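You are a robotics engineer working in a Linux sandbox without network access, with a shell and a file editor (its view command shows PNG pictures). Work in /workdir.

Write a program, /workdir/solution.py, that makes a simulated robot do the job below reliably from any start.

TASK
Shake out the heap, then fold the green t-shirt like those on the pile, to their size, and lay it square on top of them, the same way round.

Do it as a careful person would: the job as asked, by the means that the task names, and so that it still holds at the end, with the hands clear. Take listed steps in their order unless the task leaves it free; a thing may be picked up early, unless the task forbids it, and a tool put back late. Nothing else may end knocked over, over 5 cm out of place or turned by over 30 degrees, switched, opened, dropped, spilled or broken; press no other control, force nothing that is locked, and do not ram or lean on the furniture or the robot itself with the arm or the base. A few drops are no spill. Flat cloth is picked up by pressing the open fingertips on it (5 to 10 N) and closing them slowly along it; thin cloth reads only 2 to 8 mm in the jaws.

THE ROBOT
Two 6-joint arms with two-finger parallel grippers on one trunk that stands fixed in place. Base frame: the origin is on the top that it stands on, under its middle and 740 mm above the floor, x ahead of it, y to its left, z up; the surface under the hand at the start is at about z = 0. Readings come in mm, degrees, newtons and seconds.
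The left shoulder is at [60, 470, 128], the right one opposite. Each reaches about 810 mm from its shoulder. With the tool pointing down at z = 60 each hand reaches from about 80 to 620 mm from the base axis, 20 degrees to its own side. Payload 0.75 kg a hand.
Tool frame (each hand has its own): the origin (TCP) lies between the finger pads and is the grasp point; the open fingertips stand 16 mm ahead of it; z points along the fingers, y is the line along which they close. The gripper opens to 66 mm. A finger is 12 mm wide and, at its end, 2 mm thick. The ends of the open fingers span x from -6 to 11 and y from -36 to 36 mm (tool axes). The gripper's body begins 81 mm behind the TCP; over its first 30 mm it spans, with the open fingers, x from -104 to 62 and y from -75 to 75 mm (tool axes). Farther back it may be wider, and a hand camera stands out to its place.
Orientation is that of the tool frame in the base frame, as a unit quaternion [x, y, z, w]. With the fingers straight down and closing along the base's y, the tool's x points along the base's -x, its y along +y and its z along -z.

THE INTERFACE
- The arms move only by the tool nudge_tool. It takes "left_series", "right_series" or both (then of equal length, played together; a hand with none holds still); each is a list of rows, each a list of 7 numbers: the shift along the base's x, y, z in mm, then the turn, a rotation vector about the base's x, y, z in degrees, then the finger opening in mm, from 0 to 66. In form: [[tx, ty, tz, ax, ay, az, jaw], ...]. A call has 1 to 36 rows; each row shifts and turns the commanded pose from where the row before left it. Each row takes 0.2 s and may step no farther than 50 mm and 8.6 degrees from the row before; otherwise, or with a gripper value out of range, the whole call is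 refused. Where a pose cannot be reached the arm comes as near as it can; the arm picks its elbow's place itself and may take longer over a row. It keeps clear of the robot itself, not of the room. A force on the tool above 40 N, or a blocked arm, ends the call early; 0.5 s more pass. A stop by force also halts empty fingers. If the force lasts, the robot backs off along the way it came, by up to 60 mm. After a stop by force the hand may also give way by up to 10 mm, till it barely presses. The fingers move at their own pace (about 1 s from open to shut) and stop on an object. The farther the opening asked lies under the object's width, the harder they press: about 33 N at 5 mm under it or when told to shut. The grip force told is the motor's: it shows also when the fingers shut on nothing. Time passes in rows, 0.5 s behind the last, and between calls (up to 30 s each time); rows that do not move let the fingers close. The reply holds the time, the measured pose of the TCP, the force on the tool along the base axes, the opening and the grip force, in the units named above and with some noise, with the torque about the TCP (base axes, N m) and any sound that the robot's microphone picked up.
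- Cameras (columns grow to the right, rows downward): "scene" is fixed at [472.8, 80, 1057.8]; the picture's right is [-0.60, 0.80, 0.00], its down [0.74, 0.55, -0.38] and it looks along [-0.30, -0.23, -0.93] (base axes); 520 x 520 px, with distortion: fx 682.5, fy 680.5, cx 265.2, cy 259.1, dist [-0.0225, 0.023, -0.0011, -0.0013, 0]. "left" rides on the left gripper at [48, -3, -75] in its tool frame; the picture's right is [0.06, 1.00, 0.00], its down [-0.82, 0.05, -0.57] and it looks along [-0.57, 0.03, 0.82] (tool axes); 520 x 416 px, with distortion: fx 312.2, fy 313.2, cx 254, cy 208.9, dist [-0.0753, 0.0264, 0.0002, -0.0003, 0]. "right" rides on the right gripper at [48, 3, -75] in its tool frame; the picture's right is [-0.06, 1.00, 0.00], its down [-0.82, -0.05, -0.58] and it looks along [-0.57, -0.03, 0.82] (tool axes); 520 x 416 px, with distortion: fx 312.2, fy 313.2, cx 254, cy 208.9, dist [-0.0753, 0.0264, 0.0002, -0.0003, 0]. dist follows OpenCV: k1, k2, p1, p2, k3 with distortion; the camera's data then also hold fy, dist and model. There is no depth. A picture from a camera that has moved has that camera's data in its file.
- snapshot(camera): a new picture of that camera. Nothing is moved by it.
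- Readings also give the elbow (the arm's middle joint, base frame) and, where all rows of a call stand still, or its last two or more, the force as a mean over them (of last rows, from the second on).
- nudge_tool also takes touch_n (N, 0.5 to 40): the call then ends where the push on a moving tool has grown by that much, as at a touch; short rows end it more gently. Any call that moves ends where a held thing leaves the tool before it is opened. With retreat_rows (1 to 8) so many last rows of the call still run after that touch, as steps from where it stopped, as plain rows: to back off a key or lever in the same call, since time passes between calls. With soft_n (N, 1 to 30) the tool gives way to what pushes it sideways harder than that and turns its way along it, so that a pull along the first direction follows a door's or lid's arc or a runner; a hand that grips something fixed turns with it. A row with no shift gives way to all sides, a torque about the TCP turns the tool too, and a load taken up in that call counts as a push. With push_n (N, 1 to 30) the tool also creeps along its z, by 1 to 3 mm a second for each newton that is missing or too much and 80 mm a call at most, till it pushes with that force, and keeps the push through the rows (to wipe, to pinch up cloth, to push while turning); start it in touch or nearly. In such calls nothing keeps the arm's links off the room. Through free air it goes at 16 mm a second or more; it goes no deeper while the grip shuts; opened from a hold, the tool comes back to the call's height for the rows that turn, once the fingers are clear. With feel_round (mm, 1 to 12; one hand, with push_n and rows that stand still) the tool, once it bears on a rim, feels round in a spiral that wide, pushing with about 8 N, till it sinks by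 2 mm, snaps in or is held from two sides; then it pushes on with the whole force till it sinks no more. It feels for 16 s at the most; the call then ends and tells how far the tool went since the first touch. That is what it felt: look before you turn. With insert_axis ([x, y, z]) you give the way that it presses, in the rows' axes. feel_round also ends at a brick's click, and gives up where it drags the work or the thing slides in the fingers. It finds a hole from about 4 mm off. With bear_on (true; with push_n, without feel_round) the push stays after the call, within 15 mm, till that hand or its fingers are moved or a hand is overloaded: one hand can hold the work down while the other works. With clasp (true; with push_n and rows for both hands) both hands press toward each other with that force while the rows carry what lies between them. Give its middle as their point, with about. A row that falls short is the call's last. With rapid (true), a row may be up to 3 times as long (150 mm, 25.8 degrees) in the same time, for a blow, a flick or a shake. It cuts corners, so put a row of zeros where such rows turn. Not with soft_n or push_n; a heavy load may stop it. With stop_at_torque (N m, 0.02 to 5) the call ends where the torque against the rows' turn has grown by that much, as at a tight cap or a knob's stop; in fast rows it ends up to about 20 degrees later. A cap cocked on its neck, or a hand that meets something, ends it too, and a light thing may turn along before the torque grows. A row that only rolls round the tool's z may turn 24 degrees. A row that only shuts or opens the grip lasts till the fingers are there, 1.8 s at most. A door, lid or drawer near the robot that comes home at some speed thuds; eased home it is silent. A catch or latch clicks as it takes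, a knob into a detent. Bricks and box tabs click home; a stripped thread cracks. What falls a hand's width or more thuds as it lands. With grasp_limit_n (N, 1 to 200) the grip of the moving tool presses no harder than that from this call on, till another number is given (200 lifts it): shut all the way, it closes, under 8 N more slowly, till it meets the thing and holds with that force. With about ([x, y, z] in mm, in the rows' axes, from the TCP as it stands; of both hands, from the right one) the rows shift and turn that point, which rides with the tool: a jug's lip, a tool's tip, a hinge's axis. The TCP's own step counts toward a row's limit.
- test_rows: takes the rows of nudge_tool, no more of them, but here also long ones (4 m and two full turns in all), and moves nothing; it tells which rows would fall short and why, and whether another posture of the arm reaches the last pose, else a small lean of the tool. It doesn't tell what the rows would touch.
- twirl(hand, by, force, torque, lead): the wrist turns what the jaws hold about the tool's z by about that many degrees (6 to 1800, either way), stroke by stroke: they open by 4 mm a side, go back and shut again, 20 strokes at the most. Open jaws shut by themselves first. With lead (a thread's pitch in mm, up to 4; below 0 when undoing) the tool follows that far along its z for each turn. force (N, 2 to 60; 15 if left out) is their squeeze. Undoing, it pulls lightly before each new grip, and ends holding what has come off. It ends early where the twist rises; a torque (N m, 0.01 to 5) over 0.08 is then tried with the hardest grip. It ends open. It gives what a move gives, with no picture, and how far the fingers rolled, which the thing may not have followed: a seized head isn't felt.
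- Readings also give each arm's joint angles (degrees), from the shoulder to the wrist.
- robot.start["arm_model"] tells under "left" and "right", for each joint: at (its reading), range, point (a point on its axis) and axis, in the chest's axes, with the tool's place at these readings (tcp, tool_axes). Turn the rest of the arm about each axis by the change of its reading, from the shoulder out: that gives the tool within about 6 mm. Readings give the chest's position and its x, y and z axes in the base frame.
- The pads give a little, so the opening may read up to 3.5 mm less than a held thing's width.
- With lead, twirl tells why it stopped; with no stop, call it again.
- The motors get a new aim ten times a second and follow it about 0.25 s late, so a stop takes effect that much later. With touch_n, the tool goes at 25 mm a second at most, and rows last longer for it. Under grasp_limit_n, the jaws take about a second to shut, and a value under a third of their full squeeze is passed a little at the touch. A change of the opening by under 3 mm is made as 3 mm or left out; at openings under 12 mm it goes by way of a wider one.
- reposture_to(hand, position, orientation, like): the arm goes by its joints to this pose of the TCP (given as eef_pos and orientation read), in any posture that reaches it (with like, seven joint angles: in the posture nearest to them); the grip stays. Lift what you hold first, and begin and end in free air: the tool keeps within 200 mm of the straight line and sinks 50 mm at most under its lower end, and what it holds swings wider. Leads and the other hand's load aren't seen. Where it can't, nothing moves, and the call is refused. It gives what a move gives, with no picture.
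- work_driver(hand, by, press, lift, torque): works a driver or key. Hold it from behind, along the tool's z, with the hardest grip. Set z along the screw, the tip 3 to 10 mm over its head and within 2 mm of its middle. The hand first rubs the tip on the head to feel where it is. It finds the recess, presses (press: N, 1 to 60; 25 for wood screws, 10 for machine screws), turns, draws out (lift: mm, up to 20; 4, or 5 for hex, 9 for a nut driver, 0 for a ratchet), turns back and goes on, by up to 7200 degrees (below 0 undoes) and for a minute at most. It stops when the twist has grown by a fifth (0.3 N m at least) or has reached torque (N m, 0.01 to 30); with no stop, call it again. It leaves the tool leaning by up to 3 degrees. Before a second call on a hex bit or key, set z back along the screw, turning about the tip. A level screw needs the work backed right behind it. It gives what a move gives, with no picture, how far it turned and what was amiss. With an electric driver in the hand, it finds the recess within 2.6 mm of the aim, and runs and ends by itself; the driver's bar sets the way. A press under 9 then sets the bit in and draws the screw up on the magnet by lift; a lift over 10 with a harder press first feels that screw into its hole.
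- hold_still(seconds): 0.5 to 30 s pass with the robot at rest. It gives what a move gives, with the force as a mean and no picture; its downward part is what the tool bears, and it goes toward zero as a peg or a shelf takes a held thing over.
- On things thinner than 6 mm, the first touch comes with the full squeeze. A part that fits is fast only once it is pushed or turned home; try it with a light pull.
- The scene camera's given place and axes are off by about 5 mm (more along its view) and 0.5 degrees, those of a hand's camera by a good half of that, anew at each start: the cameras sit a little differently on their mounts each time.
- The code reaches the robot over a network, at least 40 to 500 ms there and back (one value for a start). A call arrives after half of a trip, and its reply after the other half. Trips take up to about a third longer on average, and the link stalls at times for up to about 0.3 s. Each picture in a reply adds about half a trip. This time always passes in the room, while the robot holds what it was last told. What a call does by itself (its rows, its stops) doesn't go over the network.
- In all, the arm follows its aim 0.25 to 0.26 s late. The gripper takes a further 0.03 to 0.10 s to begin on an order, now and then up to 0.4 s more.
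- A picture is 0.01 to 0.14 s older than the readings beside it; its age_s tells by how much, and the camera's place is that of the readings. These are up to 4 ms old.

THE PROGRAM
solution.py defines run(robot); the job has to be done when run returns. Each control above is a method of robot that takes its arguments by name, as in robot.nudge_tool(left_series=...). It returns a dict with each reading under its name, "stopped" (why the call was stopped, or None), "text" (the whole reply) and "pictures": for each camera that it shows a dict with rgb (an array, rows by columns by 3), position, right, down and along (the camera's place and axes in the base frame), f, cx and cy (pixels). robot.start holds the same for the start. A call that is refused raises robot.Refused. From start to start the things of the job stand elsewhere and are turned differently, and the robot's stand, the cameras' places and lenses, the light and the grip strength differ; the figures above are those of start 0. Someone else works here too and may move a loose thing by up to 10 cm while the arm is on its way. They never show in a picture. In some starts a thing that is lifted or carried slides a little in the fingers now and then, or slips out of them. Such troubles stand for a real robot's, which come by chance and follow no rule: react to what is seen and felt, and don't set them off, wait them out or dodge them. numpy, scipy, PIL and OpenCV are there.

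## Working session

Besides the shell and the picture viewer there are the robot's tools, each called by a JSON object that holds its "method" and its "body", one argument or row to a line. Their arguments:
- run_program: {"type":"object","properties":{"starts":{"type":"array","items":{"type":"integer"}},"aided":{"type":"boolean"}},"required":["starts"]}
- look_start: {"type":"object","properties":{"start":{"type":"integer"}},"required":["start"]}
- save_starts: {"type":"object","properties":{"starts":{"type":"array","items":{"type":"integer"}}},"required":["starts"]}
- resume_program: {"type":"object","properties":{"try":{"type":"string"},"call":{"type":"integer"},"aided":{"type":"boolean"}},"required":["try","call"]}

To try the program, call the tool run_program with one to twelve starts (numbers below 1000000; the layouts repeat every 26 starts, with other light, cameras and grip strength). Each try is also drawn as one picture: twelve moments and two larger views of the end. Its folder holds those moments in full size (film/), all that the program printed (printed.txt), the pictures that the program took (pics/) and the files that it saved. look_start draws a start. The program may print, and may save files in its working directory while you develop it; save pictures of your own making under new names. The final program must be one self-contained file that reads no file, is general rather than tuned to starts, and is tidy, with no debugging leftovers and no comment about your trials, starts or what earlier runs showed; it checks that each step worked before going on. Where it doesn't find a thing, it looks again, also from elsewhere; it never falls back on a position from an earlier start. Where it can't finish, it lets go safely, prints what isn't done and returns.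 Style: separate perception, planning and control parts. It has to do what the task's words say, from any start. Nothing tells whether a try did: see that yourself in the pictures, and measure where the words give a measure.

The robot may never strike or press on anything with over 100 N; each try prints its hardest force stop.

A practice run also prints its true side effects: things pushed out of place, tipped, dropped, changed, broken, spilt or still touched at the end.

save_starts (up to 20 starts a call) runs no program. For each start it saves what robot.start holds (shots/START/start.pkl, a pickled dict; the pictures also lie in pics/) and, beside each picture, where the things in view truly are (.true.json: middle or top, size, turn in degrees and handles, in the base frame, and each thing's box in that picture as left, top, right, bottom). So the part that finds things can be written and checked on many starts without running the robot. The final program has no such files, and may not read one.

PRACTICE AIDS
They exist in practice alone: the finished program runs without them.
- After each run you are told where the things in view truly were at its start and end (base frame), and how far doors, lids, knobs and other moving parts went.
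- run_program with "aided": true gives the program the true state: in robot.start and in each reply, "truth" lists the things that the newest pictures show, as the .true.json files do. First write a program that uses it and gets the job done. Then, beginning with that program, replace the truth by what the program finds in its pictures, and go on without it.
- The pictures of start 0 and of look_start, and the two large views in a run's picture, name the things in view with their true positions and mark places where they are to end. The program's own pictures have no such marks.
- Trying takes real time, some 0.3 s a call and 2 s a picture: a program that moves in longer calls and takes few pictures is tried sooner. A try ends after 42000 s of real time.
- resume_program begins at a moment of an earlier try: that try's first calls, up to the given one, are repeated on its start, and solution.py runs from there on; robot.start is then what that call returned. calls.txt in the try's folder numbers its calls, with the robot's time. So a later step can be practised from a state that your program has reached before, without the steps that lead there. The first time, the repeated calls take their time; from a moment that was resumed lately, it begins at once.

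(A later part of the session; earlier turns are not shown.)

```bash
cd /workdir; cat src/e_task.py
```

```text
# ----------------------------------------------------------------------------- looking

def ring(centre, radius, height):
    return at(centre + np.vstack([share * radius * direction(np.arange(0, 360, 22.5)) for share in (1, 0.6)]), height)


@dataclass
class Sighting:
    """The top of the pile as one hand saw it from above."""

    hand: str
    pose: np.ndarray
    top: Cloth
    box: Box


class Eyes:
    """Finds the pile and the shirt, moving a hand's camera where the scene camera does not suffice."""

    LOOKOUTS = [(300, 270), (300, -270), (130, 250), (130, -250), (300, 0)]

    def __init__(self, hands, planner):
        self.hands, self.planner = hands, planner
        self.offsets = {hand: [] for hand in HANDS}
        self.sighting = None

    def from_above(self, points):
        """Brings a hand's camera over these points; returns that hand."""
        views = {hand: self.planner.viewpoint(hand, points) for hand in HANDS}
        hand = min(views, key=lambda h: views[h][0])
        if views[hand][0] >= FORBIDDEN:
            raise Setback("no hand can look there")
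        self.hands.rest(**{hand: views[hand][1]})
        return hand

    def likely_piles(self):
        """Places where the pile may be: where it was last, then wherever green cloth with a print shows."""
        def pictures():
            self.hands.rest()
            yield from map(self.hands.camera, ("scene",) + HANDS)
            for place in self.LOOKOUTS:
                yield self.hands.camera(self.from_above(ring(np.array(place), 130, PILE_TOP)))

        if self.planner.pile is not None:
            yield at(self.planner.pile.grid(30), PILE_TOP)
        for camera in pictures():
            view = TopView(camera, PILE_TOP)
            for cloth in (Cloth(view, green) for green in regions(view.green, 8000)):
                if area(cloth.print) > 1800:
                    yield ring(cloth.centre, 130, PILE_TOP)

    def sight_pile(self, points):
        """The best of a few looks at the pile from above these points; None if it is not there."""
        best, fewest = None, 300
        for attempt in range(4):
            hand, middle = self.from_above(points), points.mean(0)[:2]
            view = TopView(self.hands.camera(hand), PILE_TOP - 12)
            found = [Cloth(view, green) for green in regions(view.green, 12000)]
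            top = min((c for c in found if area(c.print) > 1800), key=lambda c: norm(c.centre - middle), default=None)
            if top is None:
                break
            points = ring(top.centre, 140, PILE_TOP)
            if top.star is not None:
                box = Box(top.outline, heading(top.upward()))
                faults = len(top.hidden) + 3 * max(0, norm(box.origin - middle) - 35)
                if faults < fewest and area(top.mask) > 0.75 * box.size.prod() and box.size.max() < 300:
                    best, fewest = Sighting(hand, self.hands.aim[hand], top, box), faults
                points = at(box.grid(20 + 10 * attempt), PILE_TOP)
            if fewest < 20:
                break
        return best

    def find_pile(self):
        """The pile's box, placed where the nearer hand finds its print from close above."""
        for sighting in filter(None, map(self.sight_pile, self.likely_piles())):
            hand, place = HANDS[int(sighting.box.origin[1] < 0)], sighting.top.star
            for _ in range(3):
                self.hands.rest(**{hand: self.planner.hover(hand, at(place, PILE_TOP + 50))})
                view = TopView(self.hands.camera(hand), PILE_TOP)
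                star = find_star(view, view.seen & (norm(MAP_POINTS - place) < 90))
                if star is not None and norm(star - place) < 20:
                    self.sighting = sighting
                    return sighting.box.moved(star - sighting.top.star)
                place = sighting.top.centre if star is None else star
        raise GiveUp("the pile was not found")

    def top_of_pile(self):
        """What lies on the pile now, seen from where the bare pile was last seen."""
        hand, box = self.sighting.hand, self.sighting.box
        self.hands.rest(**{hand: self.sighting.pose})
        view = TopView(self.hands.camera(hand), PILE_TOP + 15)
        found = [Cloth(view, green) for green in regions(view.green, 12000)]
        if not found:
            raise Setback("the pile is not where it was seen")
        return min(found, key=lambda cloth: norm(cloth.centre - box.origin))

    def table_view(self, camera, height):
        """A top view with the pile blanked out."""
        view, corners = TopView(camera, height), self.planner.pile.corners(PILE_MARGIN)
        eye, level = camera.position[:2], camera.position[2]
        shadow = np.vstack([corners, eye + (corners - eye) * (level - height) / (level - PILE_TOP)])
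        blank = region_of(cv2.convexHull(shadow.astype(np.float32))[:, 0])
        view.green &= ~blank
        view.seen &= ~blank
        return view

    def find_shirt(self, height):
        """The shirt as it lies on the table; None if it is not there."""
        self.hands.rest()
        view, pile = self.table_view(self.hands.camera("scene"), height), self.planner.pile
        for extra_looks, place in enumerate(self.LOOKOUTS[::-1] + [None]):
            found = regions(view.green, 9000)
            if found:
                shirt = Cloth(view, found[0])
                hidden = shirt.hidden[(abs(pile.local(shirt.hidden)) > pile.size / 2 + 22).any(1)]
                if len(hidden) < 40 or extra_looks >= 3:
                    return shirt
                place = hidden[np.argmin(norm(hidden - hidden.mean(0)))]
            if place is None:
                return None
            with suppress(Setback):
                hand = self.from_above(ring(np.array(place), 110, height))
                camera = self.hands.camera(hand)
                register(camera, self.hands.pose(hand)[:3], view, place)
                view.fill_from(self.table_view(camera, height))

    def usual_offset(self, hand):
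        """Where the scene camera has things, less where this hand has found them so far."""
        return np.median(self.offsets[hand][-3:], axis=0) if self.offsets[hand] else np.zeros(2)

    def offset(self, hand, view, focus):
        """Where the view has the cloth under this hand, less where the hand finds it."""
        offset, agreement = local_offset(self.hands.camera(hand), view, focus, self.usual_offset(hand))
        if agreement > AGREEMENT:
            self.offsets[hand].append(offset)
            return offset
        now = self.table_view(self.hands.camera("scene"), view.height)
        if area(now.green & view.seen & ~grow(view.green, 8)) > 600:
            raise Setback("the cloth is not where it was seen")
        return self.usual_offset(hand)


# ----------------------------------------------------------------------------- the job

AGREEMENT = 0.55
PUSH_JAW, GLIDE = 50, 1
HEM_SPARE, SHOULDER_SPARE, TUCK_SPARE, HEM_DEEPER, TUCK_DEEPER = -2, -3, 3, 8, 4
TRIAL_SPAN, TRIAL_STRAIN = 260, 22
EASY_COST, NUDGE_FROM = 150, 9
ATTEMPTS, SPREAD_STEPS = 6, 20


def stages(ways, which):
    return {hand: way[which] for hand, way in ways.items()}


class Job:
    def __init__(self, robot):
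        self.planner = Planner(robot.start)
        self.hands = Hands(robot, self.planner)
        self.eyes = Eyes(self.hands, self.planner)
        self.lifted = False     # whether the shirt has left the heap that it was found in
        self.pile_home = None   # where the pile belongs, while it is slid aside

    @property
    def pile_side(self):
        return int(np.sign(self.planner.pile.origin[1]))

    @property
    def pile_hand(self):
        return HANDS[self.pile_side < 0]

    def room(self, x):
        """How far the table is free toward the pile's side, at this distance ahead."""
        points = self.planner.pile.grid(count=25)
        return np.min(self.pile_side * points[:, 1] + np.maximum(abs(points[:, 0] - x) - 70, 0))

    def cheapest(self, alternatives, lowest=FORBIDDEN):
        best = None
        for holds in alternatives:
            if sum(hold.price for hold in holds.values()) < lowest:
                cost, ways = self.planner.carry(holds)
                if cost < lowest:
                    lowest, best = cost, (ways, holds)
        if best is None:
            raise Setback("the shirt lies out of reach")
        return best

    def take(self, view, alternatives, anchored=False):
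        """Pinches the cloth by the cheapest of some holds; returns the hands' poses from there on.

        The ways follow the cloth as the hands find it; anchored ones keep their planned ends.
        """
        ways, holds = self.cheapest(alternatives)
        self.hands.rest(**stages(ways, 0))
        self.hands.move({hand: shifted(way[1], -self.eyes.usual_offset(hand)) for hand, way in ways.items()})
        for hand, way in ways.items() if view else ():
            share = np.clip(np.linspace(1.5, -1.5, len(way)), 0, 1)[:, None] if anchored else 1
            way[:, :2] -= share * self.eyes.offset(hand, view, way[1, :2])
        self.hands.pinch(stages(ways, 2), holds)
        self.lifted = True
        for hand, way in ways.items():
            way[:, 2] += 0.8 * np.clip(self.hands.pose(hand)[2] - way[2, 2] - 1, -10, 10)
        return stages(ways, slice(3, None))

    def put(self, ways, steered=()):
        """Carries the cloth to the end of the ways and lets go; the last poses may be steered in parts of given lengths."""
        marks = -2 - sum(steered) + np.cumsum([0, *steered])
        self.hands.carry(stages(ways, slice(marks[0])))
        self.hands.steer(ways, [slice(min(first, last - 1), last) for first, last in zip(marks, marks[1:])])
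        self.hands.let_go({hand: way[-2:] + self.hands.aim[hand] - way[-3] for hand, way in ways.items()})

    def shake_and_put(self, ways, count, shakes):
        """Carries the cloth up, shakes it, and lays it down along so many last points of its track."""
        self.hands.carry(stages(ways, slice(-count - 2)), step=44)
        self.hands.shake(shakes)
        self.put(stages(ways, slice(-count - 2, None)))

    def hang(self, shirt, grips, goal, hang):
        self.shake_and_put(self.take(shirt.view, plan_hang(grips, goal, hang), anchored=True), len(hang.way), hang.shakes)

    # Shaking out

    def lanes(self, hand, grip):
        """Ways for one hand to lay the shirt out across the table, away from the pile."""
        x, side = 260, self.pile_side
        return [plan_drag(hand, replace(grip, price=grip.price + (540 - start - end) / 2),
                          np.array([x, side * start]), np.array([x, -side * end]))
                for end in (410, 220, 150) for start in (min(130, self.room(x) - 50), 40)]

    def drag_out(self, view, grips):
        alternatives = [lane for grip in grips for hand in HANDS for lane in self.lanes(hand, grip)]
        alternatives.sort(key=lambda holds: sum(hold.price for hold in holds.values()))
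        self.shake_and_put(self.take(view, alternatives, anchored=True), len(DRAG_WAY) - 1, 2)

    def drag_by_corner(self, shirt):
        """Lays the shirt out by a corner that sticks out, best one on the pile's side, where the last drag began."""
        def merit(tip):
            return norm(tip[0] - shirt.centre) + 60 * tip[1] + 0.3 * self.pile_side * tip[0][1]

        tips = sorted(shirt.tips() + [(point, 0) for point in shirt.diagonal()], key=merit, reverse=True)
        self.drag_out(shirt.view, [replace(tip_grip(shirt, tip[0]), price=merit(tips[0]) - merit(tip)) for tip in tips[:6]])

    def hang_by_corners(self, shirt, corners, hang):
        """Lays the shirt out from two corners, so that what lay underneath comes to lie on top."""
        left, right = sorted(corners, key=lambda point: -point[1])
        bulk_ahead = Frame(right, heading(left - right)).local(shirt.centre)[1] < -40
        x = 430 if bulk_ahead else 135
        goal = Frame((x, self.pile_side * min(-40, self.room(x) - 275, self.room(280) - 240)), 0 if bulk_ahead else 180)
        self.hang(shirt, [tip_grip(shirt, tip, 25) for tip in (left, right)], goal, hang)
        return goal

    def hang_by_apex(self, shirt, line, side):
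        """Takes the corner farthest from the line that the shirt hung by, most likely a sleeve, and an end of that line.

        Returns the new line and the side on which that corner has come to lie.
        """
        apex = shirt.extreme(-line.along)
        ends = [shirt.extreme(unit((0, way) + line.along), line.origin + (0, 230 * way), 120) for way in ([side] if side else (1, -1))]
        end = max(ends, key=lambda point: norm(point - apex))
        length = np.clip(norm(end - apex) + 20, 200, 2 * SLEEVE_OUT + 5 if side else DIAGONAL)
        return self.hang_by_corners(shirt, (apex, end), line_hang(length)), np.sign(apex[1] - end[1])

    def hang_by_sleeves(self, shirt, tips, collar_ahead, higher):
        x = 275 if collar_ahead else 225
        goal = Frame((x, self.pile_side * np.clip(self.room(x) - 262, -120, -60)), 0 if collar_ahead else 180)
        self.hang(shirt, [tip_grip(shirt, tip) for tip in tips], goal, spread_hang(higher))

    def take_off_pile(self):
        box, bare = self.eyes.sighting.box, self.eyes.sighting.top.view
        top = self.eyes.top_of_pile()
        added = top.mask & top.view.green & bare.seen & ~grow(bare.green, 4)
        if area(added) < 1500:
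            raise GiveUp("the shirt was not found")
        pile = self.planner.pile
        place = pile.world(np.clip(box.local(MAP_POINTS[added].mean(0)), -60, 60))
        self.drag_out(None, [Hold(at([place], PILE_TOP + 5), pile.angle, unit(pile.origin - place))])

    def untangle(self):
        """Steps that bring out both sleeves from any tangle; each is sent the shirt as it then lies."""
        while True:
            for _ in range(2):
                shirt = yield
                if norm(np.subtract(*shirt.diagonal())) < DIAGONAL - 45:
                    self.drag_by_corner(shirt)
            shirt = yield
            corners, side = shirt.diagonal(), 0
            line = self.hang_by_corners(shirt, corners, line_hang(min(norm(np.subtract(*corners)) + 35, DIAGONAL - 10)))
            for _ in range(3):
                line, side = self.hang_by_apex((yield), line, side)

    def spread(self):
        """Shakes the shirt out until it lies face up; returns it with frames on its hem and its collar."""
        lays, untangling = 0, None
        for step in range(SPREAD_STEPS):
            shirt = self.eyes.find_shirt(4)
            try:
                if shirt is None:
                    self.take_off_pile()
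                    continue
                sleeves, tee = shirt.sleeve_tips(), shirt.tee()
                if not self.lifted and step < 3:
                    self.hang_by_sleeves(shirt, shirt.diagonal(), self.planner.pile.along[0] > 0, 0)
                    lays = 1
                elif sleeves and (ends := shirt.ends()):
                    return shirt, *ends
                elif (sleeves or tee and area(shirt.print) > 600) and lays < 4:
                    tips, upward = (sleeves, shirt.upward()) if sleeves else (tee[0], tee[1].along)
                    lays, untangling = lays + 1, None
                    self.hang_by_sleeves(shirt, tips, wrap(heading(tips[0] - tips[1]) - heading(upward)) > 0, 10 * (lays - 1))
                elif tee and lays < 4:
                    untangling = None
                    self.hang_by_corners(shirt, tee[1].world([(0, HEM_WIDTH / 2), (0, -HEM_WIDTH / 2)]), HEM_HANG)
                else:
                    if untangling is None:
                        lays, untangling = 0, self.untangle()
                        next(untangling)
                    untangling.send(shirt)
            except Setback:
                untangling = None
                self.recover()
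        raise GiveUp("the shirt could not be spread out")

    def recover(self):
        """Lays out on the table whatever a hand still holds, and gets the hands clear."""
        holding = sorted(filter(self.hands.holds, HANDS), key=lambda hand: hand == self.pile_hand)
        if holding and self.hands.aim[holding[0]][2] > PILE_TOP:
            hand = holding[0]
            with suppress(Setback):
                self.hands.get_clear([other for other in HANDS if other != hand])
                ways = self.cheapest(self.lanes(hand, Hold(at([(260, 100 * SIDE[hand])], 150), 0, None)))[0]
                self.hands.rest(**stages(ways, -len(DRAG_WAY) - 2))
                self.shake_and_put(stages(ways, slice(-len(DRAG_WAY) - 2, None)), len(DRAG_WAY) - 1, 2)
        self.hands.get_clear()

    # Folding

    def fold_first_side(self, shirt, hem, collar):
        """Folds one side under, and lays the shirt across the table with its collar to the right."""
        half = self.planner.pile.size[1] / 2
        grips = [line_grip(shirt.end(hem, -half - HEM_SPARE, -1), hem.along, HEM_DEEPER),
                 line_grip(shirt.end(collar, -half - SHOULDER_SPARE, 1), -collar.along)]
        side = self.pile_side
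        goal = Frame((255 - 20 * side - half, side * min(-95, self.room(260) - 240 + 12 * side)), 180)
        near, far = sorted((grip.track[0, :2] for grip in grips), key=lambda point: point[0])
        pull = max(TRIAL_SPAN - norm(far - near), 0) * unit(far - near)
        hang = line_hang(LINE_LENGTH - HEM_DEEPER)
        grips = [led(grip, pull * (grip.track[0, 0] > near[0])) for grip in grips]
        ways = self.take(shirt.view, plan_hang(grips, goal, hang), anchored=True)
        self.trial_pull(stages(ways, 0))
        self.shake_and_put(ways, len(hang.way), hang.shakes)

    def trial_pull(self, poses):
        """Draws hem and shoulder apart; if the cloth resists, the shoulder's pinch has caught a layer underneath."""
        pinches, slack = dict(self.hands.aim), self.hands.strain()
        self.hands.carry(poses)
        if self.hands.strain() - slack > TRIAL_STRAIN:
            self.hands.move({hand: shifted(pose, 0.3 * (pinches[hand] - pose)[:2]) for hand, pose in poses.items()})
            self.hands.get_clear(["right"])
            raise Setback("the fingers caught a layer too many")

    def folded_so_far(self, height, least, most, fill):
        """The shirt, if it lies straight across the table, face up and with a width between these."""
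        shirt = self.eyes.find_shirt(height)
        if shirt is not None and shirt.star is not None and area(shirt.print) > 1800 and shirt.upward()[1] < -0.8:
            edge = shirt.long_edge(-90, -1)
            length, width = np.ptp(edge.local(shirt.outline), axis=0)
            if 385 < length < 465 and least < width < most and area(shirt.mask) > fill * length * width:
                return shirt, edge
        raise Setback("a side did not fold straight")

    def fold_second_side(self):
        shirt, edge = self.folded_so_far(6, 270, 365, 0.68)
        half = self.planner.pile.size[1] / 2
        corner = edge.local(shirt.extreme(unit(edge.across - 1.3 * edge.along)))[1]
        collar = shirt.collar(edge.angle)
        centres = corner - HEM_WIDTH / 2, edge.local(collar.origin)[1] if collar else edge.local(shirt.star)[1] - 8
        grips = [line_grip(shirt.end(edge, 0.7 * centre + 0.3 * (half + spare) + half + spare + TUCK_SPARE, way), -way * edge.along,
                           TUCK_DEEPER * (way < 0))
                 for centre, spare, way in zip(centres, (HEM_SPARE, SHOULDER_SPARE), (-1, 1))]
        self.put(self.take(shirt.view, plan_tuck(grips, edge.across)), steered=(2,))

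    # Stacking

    def touching_pile(self, plan):
        """The pile hand's poses for a plan that is meant to touch the pile; the hand goes to hover over its start."""
        hand, pile, self.planner.pile = self.pile_hand, self.planner.pile, None
        try:
            way = self.cheapest(plan)[0][hand]
        finally:
            self.planner.pile = pile
        self.hands.rest(**{hand: way[0]})
        self.hands.move({hand: way[1]})
        return way[2:]

    def push_pile(self, distance, turn):
        hand, pile = self.pile_hand, self.planner.pile
        way = self.touching_pile(plan_push(hand, pile, distance, turn))
        self.hands.touch({hand: way[0]}, {hand: PUSH_JAW})
        self.pile_home = self.pile_home or pile
        self.hands.move({hand: way[:-2] + self.hands.aim[hand] - way[0]}, step=7, push_n=GLIDE)
        self.planner.pile = slid(pile, distance, turn)
        self.hands.ease([hand])
        self.hands.move({hand: np.vstack([way[-2:], shifted(way[-1], (0, 0, 50))])})

    def push_needed(self, fold):
        """How the pile has to slide and turn for the hand from the other side to reach over it."""
        pile = self.planner.pile
        way = -self.pile_side * np.sign(pile.across[1])
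        most = np.clip(way * wrap(pile.angle - 180 * (pile.along[0] < 0)) + 14, 0, 28)
        limits = (EASY_COST, FORBIDDEN) if pile.corners()[:, 0].min() > 120 else (FORBIDDEN,)
        try:
            for limit, distance in itertools.product(limits, [0, *range(30, 166, 15)]):
                turn = -way * min(0.3 * distance, most)
                self.planner.pile = slid(pile, way * max(distance - 22, 0), turn)
                if limit == FORBIDDEN or self.room(280) > 105:
                    with suppress(Setback):
                        self.cheapest(plan_stacking(*fold, self.planner.pile), limit)
                        return way * distance, turn
        finally:
            self.planner.pile = pile
        raise Setback("the pile is out of reach")

    def stack(self):
        for _ in range(4):
            self.planner.pile = pile = self.eyes.find_pile()
            strip = self.folded_so_far(10, pile.size[1] - 25, pile.size[1] + 40, 0.82)[0]
            fold = cross_fold(strip, pile)
            distance, turn = self.push_needed(fold)
            if not distance:
                return self.put(self.take(strip.view, plan_stacking(*fold, pile), anchored=True), steered=(1, 1, 1, 1, 3, 1))
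            self.push_pile(distance, turn)
        raise GiveUp("the pile could not be brought within reach")

    def square_up(self):
        """Draws the folded shirt into line with the pile."""
        for tries_left in range(3, -1, -1):
            fit = Fit(self.eyes.top_of_pile(), self.eyes.sighting.box)
            if not (tries_left and fit.folded and abs(fit.errors).max() > NUDGE_FROM):
                break
            with suppress(Setback):
                self.put(self.take(None, plan_nudge(self.pile_hand, self.planner.pile, *-fit.errors)), steered=(1,))
            self.hands.get_clear()
        if not fit.square:
            raise Setback("the shirt does not lie neatly on the pile")

    def restore_pile(self):
        if self.pile_home is not None:
            pile = self.planner.pile
            self.push_pile(pile.local(self.pile_home.origin)[1], wrap(self.pile_home.angle - pile.angle))

    def do(self):
        self.hands.get_clear()
        self.planner.pile = self.eyes.find_pile()
        for _ in range(ATTEMPTS):
            try:
                self.fold_first_side(*self.spread())
                self.fold_second_side()
                self.stack()
                return self.square_up()
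            except Setback as setback:
                print("Starting over:", setback)
                self.recover()
        raise GiveUp("the shirt does not lie neatly folded on the pile")


def run(robot):
    job = Job(robot)
    for step in (job.do, job.hands.get_clear, job.restore_pile, job.hands.get_clear, job.hands.rest):
        try:
            step()
        except (GiveUp, Setback, robot.Refused) as reason:
            print("Not done:", reason)
```

```bash
cd /workdir; cat src/a_base.py src/c_plan.py
```

```text
"""Shakes out a t-shirt, folds it like those on the pile and lays it on top of them.

Lengths are in mm and angles in degrees, in the robot's base frame.
"""
import copy
import itertools
import re
from contextlib import suppress
from dataclasses import dataclass, replace

import cv2
import numpy as np
from scipy.ndimage import map_coordinates
from scipy.optimize import least_squares
from scipy.spatial.transform import Rotation

HANDS = ("left", "right")
SIDE = {"left": 1, "right": -1}

# The flat shirt, from the star on its print: ahead to the collar's tips, aside to those, and out to a sleeve's tip.
COLLAR_AHEAD, COLLAR_ASIDE, SLEEVE_OUT = 82, 54, 232
HEM_WIDTH, BODY_WIDTH, DIAGONAL = 304, 310, 500
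PILE_TOP = 50.0


class Setback(Exception):
    """A step did not work; the job goes on from a new look."""


class GiveUp(Exception):
    """The job cannot be finished."""


# ----------------------------------------------------------------------------- geometry

def norm(v):
    return np.linalg.norm(v, axis=-1)


def unit(v):
    return np.asarray(v, float) / max(norm(v), 1e-9)


def direction(angle):
    return np.stack([np.cos(np.radians(angle)), np.sin(np.radians(angle))], -1)


def heading(v):
    return np.degrees(np.arctan2(v[1], v[0]))


def wrap(angle):
    return (angle + 180) % 360 - 180


def at(xy, z):
    """Points on the table's plan, given a height."""
    xy = np.asarray(xy, float)[..., :2]
    return np.concatenate([xy, np.broadcast_to(z, xy.shape[:-1])[..., None]], -1)


class Frame:
    """Plane coordinates: along an axis, and to the left of it."""

    def __init__(self, origin, angle):
        self.origin, self.angle = np.asarray(origin, float), float(angle)
        self.along, self.across = self.axes = direction(np.array([angle, angle + 90]))

    def world(self, local):
        return self.origin + np.asarray(local, float) @ self.axes

    def local(self, world):
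        return (np.asarray(world, float) - self.origin) @ self.axes.T

    def moved(self, shift, turn=0.0):
        other = copy.copy(self)
        Frame.__init__(other, self.origin + shift, self.angle + turn)
        return other


class Box(Frame):
    """The smallest rectangle round some points; its axis is the one nearest to the given angle."""

    def __init__(self, points, angle):
        found = cv2.minAreaRect(np.asarray(points, np.float32))[2]
        super().__init__((0, 0), angle + (found - angle + 45) % 90 - 45)
        local = self.local(points)
        self.origin, self.size = self.world((local.min(0) + local.max(0)) / 2), np.ptp(local, axis=0)

    def corners(self, margin=0):
        return self.world(np.array([(1, 1), (-1, 1), (-1, -1), (1, -1)]) * (self.size / 2 + margin))


    def grid(self, margin=0, count=7):
        """Points spread evenly over the rectangle."""
        steps = np.linspace(-1, 1, count)
        return self.world(np.array(list(itertools.product(steps, steps))) * (self.size / 2 + margin))


# ----------------------------------------------------------------------------- planning: the arms
# A pose is six numbers: the place of the fingertips, then yaw (the heading of the ridge that the
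# fingers pinch up), roll (about that ridge) and tilt (about the line along which they close).

TIP = 16.0
UPPER_ARM, UPPER_ARM_BEND, FOREARM, HAND_LENGTH, FULL_REACH = 305.9, 11.25, 300.0, 216.0, 795.0
HAND_BALLS = np.array([[0, 22, -21, 12], [0, -22, -21, 12], [0, 28, -61, 20], [0, -28, -61, 20],
                       [0, 55, -113, 24], [0, -55, -113, 24], [0, 0, -130, 46], [0, 0, -176, 42],
                       [0, 0, -216, 46], [-60, 0, -131, 26], [-92, 0, -136, 32], [44, 0, -104, 20]], float)
BALL_RADII = np.r_[HAND_BALLS[:, 3], 48, 45, 42, 40, 40, 40]
ROOM_BACK, ROOM_FRONT, ROOM_SIDE = -190, 555, 548
ATTITUDES = np.stack(np.meshgrid(np.arange(0, 360, 15.0), np.arange(-60, 61, 12.0), np.arange(-66, 67, 11.0),
                                 indexing="ij"), -1)
STEP_PRICES = 1.2, 0.3, 0.8
APPROACH, HOVER, PILE_MARGIN, HAND_GAP = 130, 45, 16, 14
FORBIDDEN = 1e4


def euler(order, *angles):
    return Rotation.from_euler(order, np.stack(angles, -1), degrees=True).as_matrix()


def axes_of(poses):
    yaw, roll, tilt = np.reshape(poses, (-1, 6))[:, 3:].T
    return euler("ZXY", yaw, roll, 180 - tilt)


def poses_of(tips, axes):
    yaw, roll, pitch = Rotation.from_matrix(axes).as_euler("ZXY", degrees=True).T
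    return np.c_[tips, yaw, roll, wrap(180 - pitch)]


def shifted(poses, shift):
    return poses + np.r_[shift, np.zeros(6 - len(shift))]


def gaps(balls, others):
    """The free space between two arms."""
    squares = (balls ** 2).sum(-1)[..., None] + (others ** 2).sum(-1)[..., None, :]
    distance = np.sqrt(abs(squares - 2 * balls @ np.swapaxes(others, -1, -2)))
    return (distance - BALL_RADII[:, None] - BALL_RADII).min((-1, -2))


def tightness(slack):
    """The cost of having only this much room."""
    return np.where(slack < 0, FORBIDDEN - 100 * slack, 3 * np.exp(-np.maximum(slack, 0) / 8))


class Arm:
    """The joints and the bulk of one arm, with its elbow up."""

    def __init__(self, shoulder):
        self.shoulder = np.asarray(shoulder, float)

    def solve(self, poses):
        """The joint angles for poses, balls that enclose the arm, and how far the joints are from their ends."""
        tips, axes = np.reshape(poses, (-1, 6))[:, :3], axes_of(poses)
        wrist = tips - HAND_LENGTH * axes[:, :, 2] - self.shoulder
        out, reach, swing = norm(wrist[:, :2]), norm(wrist), heading(wrist.T)

        def corner(link, other):
            return np.degrees(np.arccos(np.clip((link ** 2 + reach ** 2 - other ** 2) / (2 * link * reach), -1, 1)))

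        slope = heading((wrist[:, 2], out))
        upper, lower = slope - corner(UPPER_ARM, FOREARM), slope + corner(FOREARM, UPPER_ARM)
        hand = np.swapaxes(euler("ZY", swing, lower), 1, 2) @ axes
        lift, elbow_angle = upper - UPPER_ARM_BEND, lower - upper + UPPER_ARM_BEND
        twist, spin = heading(hand[:, :, 2].T), heading((-hand[:, 2, 0], hand[:, 2, 1]))
        bend = np.degrees(np.arccos(np.clip(hand[:, 2, 2], -1, 1)))
        elbow = UPPER_ARM * euler("ZY", swing, upper)[:, :, 2]
        share = np.linspace(0, 0.85, 6)[:, None]
        balls = np.concatenate([tips[:, None] + HAND_BALLS[:, :3] @ np.swapaxes(axes, 1, 2),
                                self.shoulder + elbow[:, None] * (1 - share) + wrist[:, None] * share], 1)
        slack = np.min([596 - reach, (out - 80) / 3, 3 * (68 - lift), 3 * (172 - elbow_angle), 3 * (bend - 22),
                        3 * (122 - bend), 150 - abs(twist), 162 - abs(spin)], axis=0)
        return np.c_[swing, lift, elbow_angle, twist, bend, spin], balls, slack

    def poses(self, joints):
        swing, lift, elbow_angle, twist, bend, spin = np.reshape(joints, (-1, 6)).T
        forearm = euler("ZY", swing, lift + elbow_angle)
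        axes = forearm @ euler("ZYZ", twist, bend, spin)
        wrist = UPPER_ARM * euler("ZY", swing, lift + UPPER_ARM_BEND)[:, :, 2] + FOREARM * forearm[:, :, 2]
        return poses_of(self.shoulder + wrist + HAND_LENGTH * axes[:, :, 2], axes)


@dataclass
class Hold:
    """A pinch and the way that the fingertips are to go with it."""

    track: np.ndarray       # from the pinch to where the cloth is let go
    ridge: float            # the best heading for the pinched ridge
    inward: np.ndarray      # where to try again if the fingers shut on nothing
    jaw: float = 30.0
    turn: object = 0.0      # of the cloth about the vertical, at each point of the track
    lean: object = 0.0      # the level part of the direction that the fingers should point in
    splay: object = 0.0     # how far the ridge's far end is tipped up, at each point of the track
    stiffness: float = 1.0  # how much it harms to twist the cloth against the fingers
    sways: tuple = ()       # (index, shift): the hand must be able to move so from that point of the track
    price: float = 0.0      # what speaks against this hold
    thinnest: float = 0.0   # a narrower grip has missed some of the layers
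    sweep: object = 0.0     # how the opened fingers go on, to brush the released edge down
    peek: object = 0.0      # how far beside the pinch the hand hovers, to see an edge of the cloth


@dataclass
class Way:
    """How one hand goes along a hold."""

    cost: float
    pinch: int              # the attitude that it pinches in
    poses: np.ndarray
    balls: np.ndarray       # that enclose the arm in each pose


def cheapest_attitudes(costs):
    """The cheapest way through the grid of attitudes, one step at most from each stage to the next.

    Returns what the way from each first attitude costs, and the best of these ways.
    """
    totals, shape = [costs[-1]], ATTITUDES.shape[:3]
    for cost in costs[-2::-1]:
        total = totals[-1].reshape(shape)
        for axis, price in enumerate(STEP_PRICES):
            index = np.arange(shape[axis])
            before, after = (total.take(index + k, axis, mode="clip" if axis else "wrap") for k in (-1, 1))
            total = np.minimum(total, np.minimum(before, after) + price)
        totals.append(total.ravel() + cost)
    steps = np.array(list(itertools.product((-1, 0, 1), repeat=3)))
    way = [np.argmin(totals[-1])]
    for total in totals[-2::-1]:
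        near = np.ravel_multi_index((np.unravel_index(way[-1], shape) + steps).T, shape, mode=("wrap", "clip", "clip"))
        way.append(near[np.argmin(total[near] + abs(steps) @ STEP_PRICES)])
    return totals[-1], way


class Options:
    """All attitudes that one hand could have along a hold, and what they cost.

    The stages are the approach, the hover, the points of the track, the sweep and the retreat.
    """

    def __init__(self, planner, hand, hold):
        count = len(hold.track)
        home = planner.arms[hand].shoulder[:2]
        first, last = hold.track[0], hold.track[-1] + hold.sweep
        points = np.vstack([first + at(25 * unit(home - first[:2]), APPROACH), first + hold.peek + (0, 0, HOVER),
                            hold.track, last, last + at(15 * unit(home - last[:2]), 70)])
        stage = np.r_[0, 0, np.arange(count), count - 1, count - 1]
        self.poses = np.concatenate(np.broadcast_arrays(points[:, None], ATTITUDES.reshape(-1, 3)), -1)
        yaw, roll, tilt = ATTITUDES.reshape(-1, 3).T
        self.poses[..., 3] += hold.ridge + np.broadcast_to(hold.turn, count)[stage, None]
        self.poses[..., 5] += np.cos(np.radians(yaw)) * np.broadcast_to(hold.splay, count)[stage, None]
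        size = self.poses.shape[:2]
        slack, balls = planner.slack(hand, self.poses)
        self.balls = balls.reshape(*size, -1, 3)
        self.spin = planner.arms[hand].solve(self.poses)[0][:, 5].reshape(size)
        pointing = axes_of(self.poses)[:, :2, 2].reshape(*size, 2)
        lean = np.broadcast_to(hold.lean, (count, 2))[stage, None]
        self.costs = tightness(slack).reshape(size) + 30 / count * norm(pointing - lean) ** 2
        self.costs[2:-2][hold.track[:, 2] == first[2]] += FORBIDDEN * (roll != 0)
        self.costs[2] += (self.costs[1] + FORBIDDEN * (abs(tilt) > 45) + (tilt / 22) ** 2
                          + 14 * (hold.stiffness * np.sin(np.radians(yaw))) ** 2 + hold.price)
        for index, shift in hold.sways:
            self.costs[2 + index] += tightness(planner.slack(hand, shifted(self.poses[2 + index], shift))[0])
        self.firmness = max(hold.stiffness - 1, 0) * stage[:, None] / stage.sum()

    def alone(self):
        """The best ways from each of the most promising pinches, without regard to the other arm."""
        return [self.choose(pinch) for pinch in np.argsort(cheapest_attitudes(self.costs[2:])[0])[:24]]

    def choose(self, pinch, other=None):
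        """The best way from this attitude at the pinch that keeps clear of the other arm's way."""
        yaw, _, tilt = (ATTITUDES.reshape(-1, 3) - ATTITUDES.reshape(-1, 3)[pinch]).T
        costs = self.costs + self.firmness * ((wrap(yaw) / 15) ** 2 + (tilt / 20) ** 2)
        costs[2] += FORBIDDEN * (np.arange(len(yaw)) != pinch)
        for cost, balls, other_balls in zip(costs, self.balls, other.balls if other else ()):
            free = cost < FORBIDDEN
            cost[free] += tightness(gaps(balls[free], other_balls) - HAND_GAP)
        for _ in range(6):
            totals, way = cheapest_attitudes(np.delete(costs, 1, 0))
            chosen = np.arange(len(costs)), np.insert(way, 1, way[1])
            spin = self.spin[chosen]
            wraps = np.flatnonzero(abs(np.diff(spin)) > 180)
            if not len(wraps):
                break
            costs += FORBIDDEN * (abs(self.spin) > abs(spin[wraps[0]:wraps[0] + 2]).min() - 4)
        return Way(totals.min() + FORBIDDEN * len(wraps), pinch, self.poses[chosen], self.balls[chosen])


class Planner:
    """Finds poses and ways that the arms can take without touching each other or the room."""

    def __init__(self, start):
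        self.arms = {h: Arm(np.add(start["arm_model"][h]["point"][1], start["chest position"])) for h in HANDS}
        self.pile = None
        self.mounts = {}
        for hand in HANDS:
            axes = Rotation.from_quat(start[hand + "_orientation"]).as_matrix()
            camera = Camera(start["pictures"][hand], True)
            self.mounts[hand] = (camera.position - start[hand + "_eef_pos"]) @ axes - (0, 0, TIP), camera.axes @ axes

    def slack(self, hand, poses):
        """How much room each pose leaves, and the balls that enclose the arm there."""
        _, balls, slack = self.arms[hand].solve(poses)
        plan, low = balls[..., :2], balls[..., 2] - BALL_RADII
        front = ROOM_FRONT
        foot = np.where(low < 30, 105, np.where(low < 190, 65, -999))
        limits = [ROOM_SIDE - abs(plan[..., 1]), plan[..., 0] - ROOM_BACK, norm(plan) - np.where(low < 70, 56, 42),
                  norm(plan - self.arms[hand].shoulder[:2]) - foot]
        if self.pile is not None:
            outside = np.maximum(abs(self.pile.local(plan)) - self.pile.size / 2 - PILE_MARGIN, 0)
            limits.append(np.hypot(norm(outside), np.maximum(balls[..., 2] - PILE_TOP, 0)))
            front = max(front, self.pile.corners()[:, 0].max() + 130)
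        limits.append(front - plan[..., 0])
        return np.min([slack, low[:, 4:].min(1), (np.min(limits, axis=0) - BALL_RADII).min(1)], axis=0), balls

    def rest(self, hand):
        return np.array([330, 440 * SIDE[hand], 220, -6 * SIDE[hand], 0, 0], float)

    def carry(self, holds):
        """The cost of some holds and each hand's poses for them."""
        if any(norm(hold.track - self.arms[hand].shoulder).max() > FULL_REACH for hand, hold in holds.items()):
            return np.inf, {}
        options = {hand: Options(self, hand, hold) for hand, hold in holds.items()}

        def total(ways):
            return sum(way.cost for way in ways.values())

        def least(ways):
            crowding = [tightness(gaps(a.balls[2], b.balls[2]) - HAND_GAP) for a, b in itertools.permutations(ways.values(), 2)]
            return total(ways) + sum(crowding)

        def give_way(ways, first, second):
            ways = dict(ways)
            for hand, other in ((first, second), (second, first), (first, second)):
                ways[hand] = options[hand].choose(ways[hand].pinch, ways[other])
            return ways

        pairings = sorted((dict(zip(holds, ways)) for ways in itertools.product(*(o.alone() for o in options.values()))), key=least)
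        found = pairings[:1]
        if len(holds) == 2 and total(found[0]) < FORBIDDEN and gaps(*(way.balls for way in found[0].values())).min() < 30:
            found = []
            for ways, order in itertools.product(pairings[:4], (HANDS, HANDS[::-1])):
                if all(total(other) > least(ways) + 10 for other in found):
                    found.append(give_way(ways, *order))
        best = min(found, key=total)
        return total(best), {hand: way.poses for hand, way in best.items()}

    def swings(self, hand, start, goal):
        """Some free ways, by the joints, from one pose to another: their detour, poses and balls."""
        arm, share = self.arms[hand], np.linspace(0, 1, 31)[:, None]
        first, last = arm.solve([start, goal])[0]
        floor = np.minimum(np.minimum(start[2] + 250 * share, goal[2] + 250 * (1 - share)) - 6, APPROACH - 6).T
        need = min(0, *self.slack(hand, [start, goal])[0]) - 2
        found = []
        for scales in (np.linspace(0, 1, 60), np.linspace(0.5, 2.5, 600)):
            detours = np.random.default_rng(0).normal(size=(len(scales), 6)) * (12, 10, 14, 14, 18, 14) * scales[:, None]
            poses = arm.poses(first + (last - first) * share + np.sin(np.pi * share) * detours[:, None])
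            slack, balls = self.slack(hand, poses)
            poses, slack, balls = (a.reshape(len(scales), len(share), *a.shape[1:]) for a in (poses, slack, balls))
            free = (slack.min(1) > need) & (poses[..., 2] > floor).all(1)
            found += [(norm(detours[i]), poses[i], balls[i]) for i in np.flatnonzero(free)]
            if found:
                break
        found.sort(key=lambda way: way[0])
        return found[:3] + found[3::max(1, len(found) // 7)]

    def route(self, starts, goals):
        """Poses that bring the empty hands to their goals together, or None."""
        ways = [self.swings(h, starts[h], goals[h]) if h in goals else [(0, None, self.slack(h, starts[h])[1])]
                for h in HANDS]
        best, lowest = None, FORBIDDEN
        for left, right in itertools.product(*ways):
            gap = gaps(left[2], right[2])
            cost = 0.05 * (left[0] + right[0]) + tightness(gap.min() - min(10, gap[0] - 2, gap[-1] - 2))
            if cost < lowest:
                best, lowest = {h: way[1] for h, way in zip(HANDS, (left, right)) if h in goals}, cost
        return best

    def hover(self, hand, point):
        """The most upright pose with the fingertips at this point."""
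        poses = np.concatenate(np.broadcast_arrays(point, ATTITUDES.reshape(-1, 3)), -1)
        spin = self.arms[hand].solve(poses)[0][:, 5]
        return poses[np.argmin(tightness(self.slack(hand, poses)[0]) + norm(poses[:, 4:]) / 10 + abs(spin) / 60)]

    def viewpoint(self, hand, points):
        """The cost and the pose from which the hand's camera sees most of these points from above."""
        place, camera_axes = self.mounts[hand]
        attitudes = ATTITUDES.reshape(-1, 3)
        axes = axes_of(np.c_[0 * attitudes, attitudes])
        middle = points.mean(0)
        homeward = Frame(middle[:2], heading(self.arms[hand].shoulder - middle))
        found = []
        for height, aside in itertools.product((280, 340, 400), ((0, 0), (80, 0), (-80, 0), (0, 80), (0, -80))):
            eye = at(homeward.world(aside), middle[2] + height)
            poses = np.c_[eye - axes @ place, attitudes]
            local = (points - eye) @ axes @ camera_axes.T
            u, v = np.moveaxis(local[..., :2] / np.maximum(local[..., 2:], 1), -1, 0)
            lost = behind_fingers(1.15 * u, v + 0.05) | (abs(u) > 0.74) | (abs(v) > 0.6)
            cost = tightness(self.slack(hand, poses)[0]) + 80 * lost.mean(1) + norm(aside) / 20 + height / 200
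            found.append((cost.min(), poses[np.argmin(cost)]))
        return min(found, key=lambda view: view[0])
```

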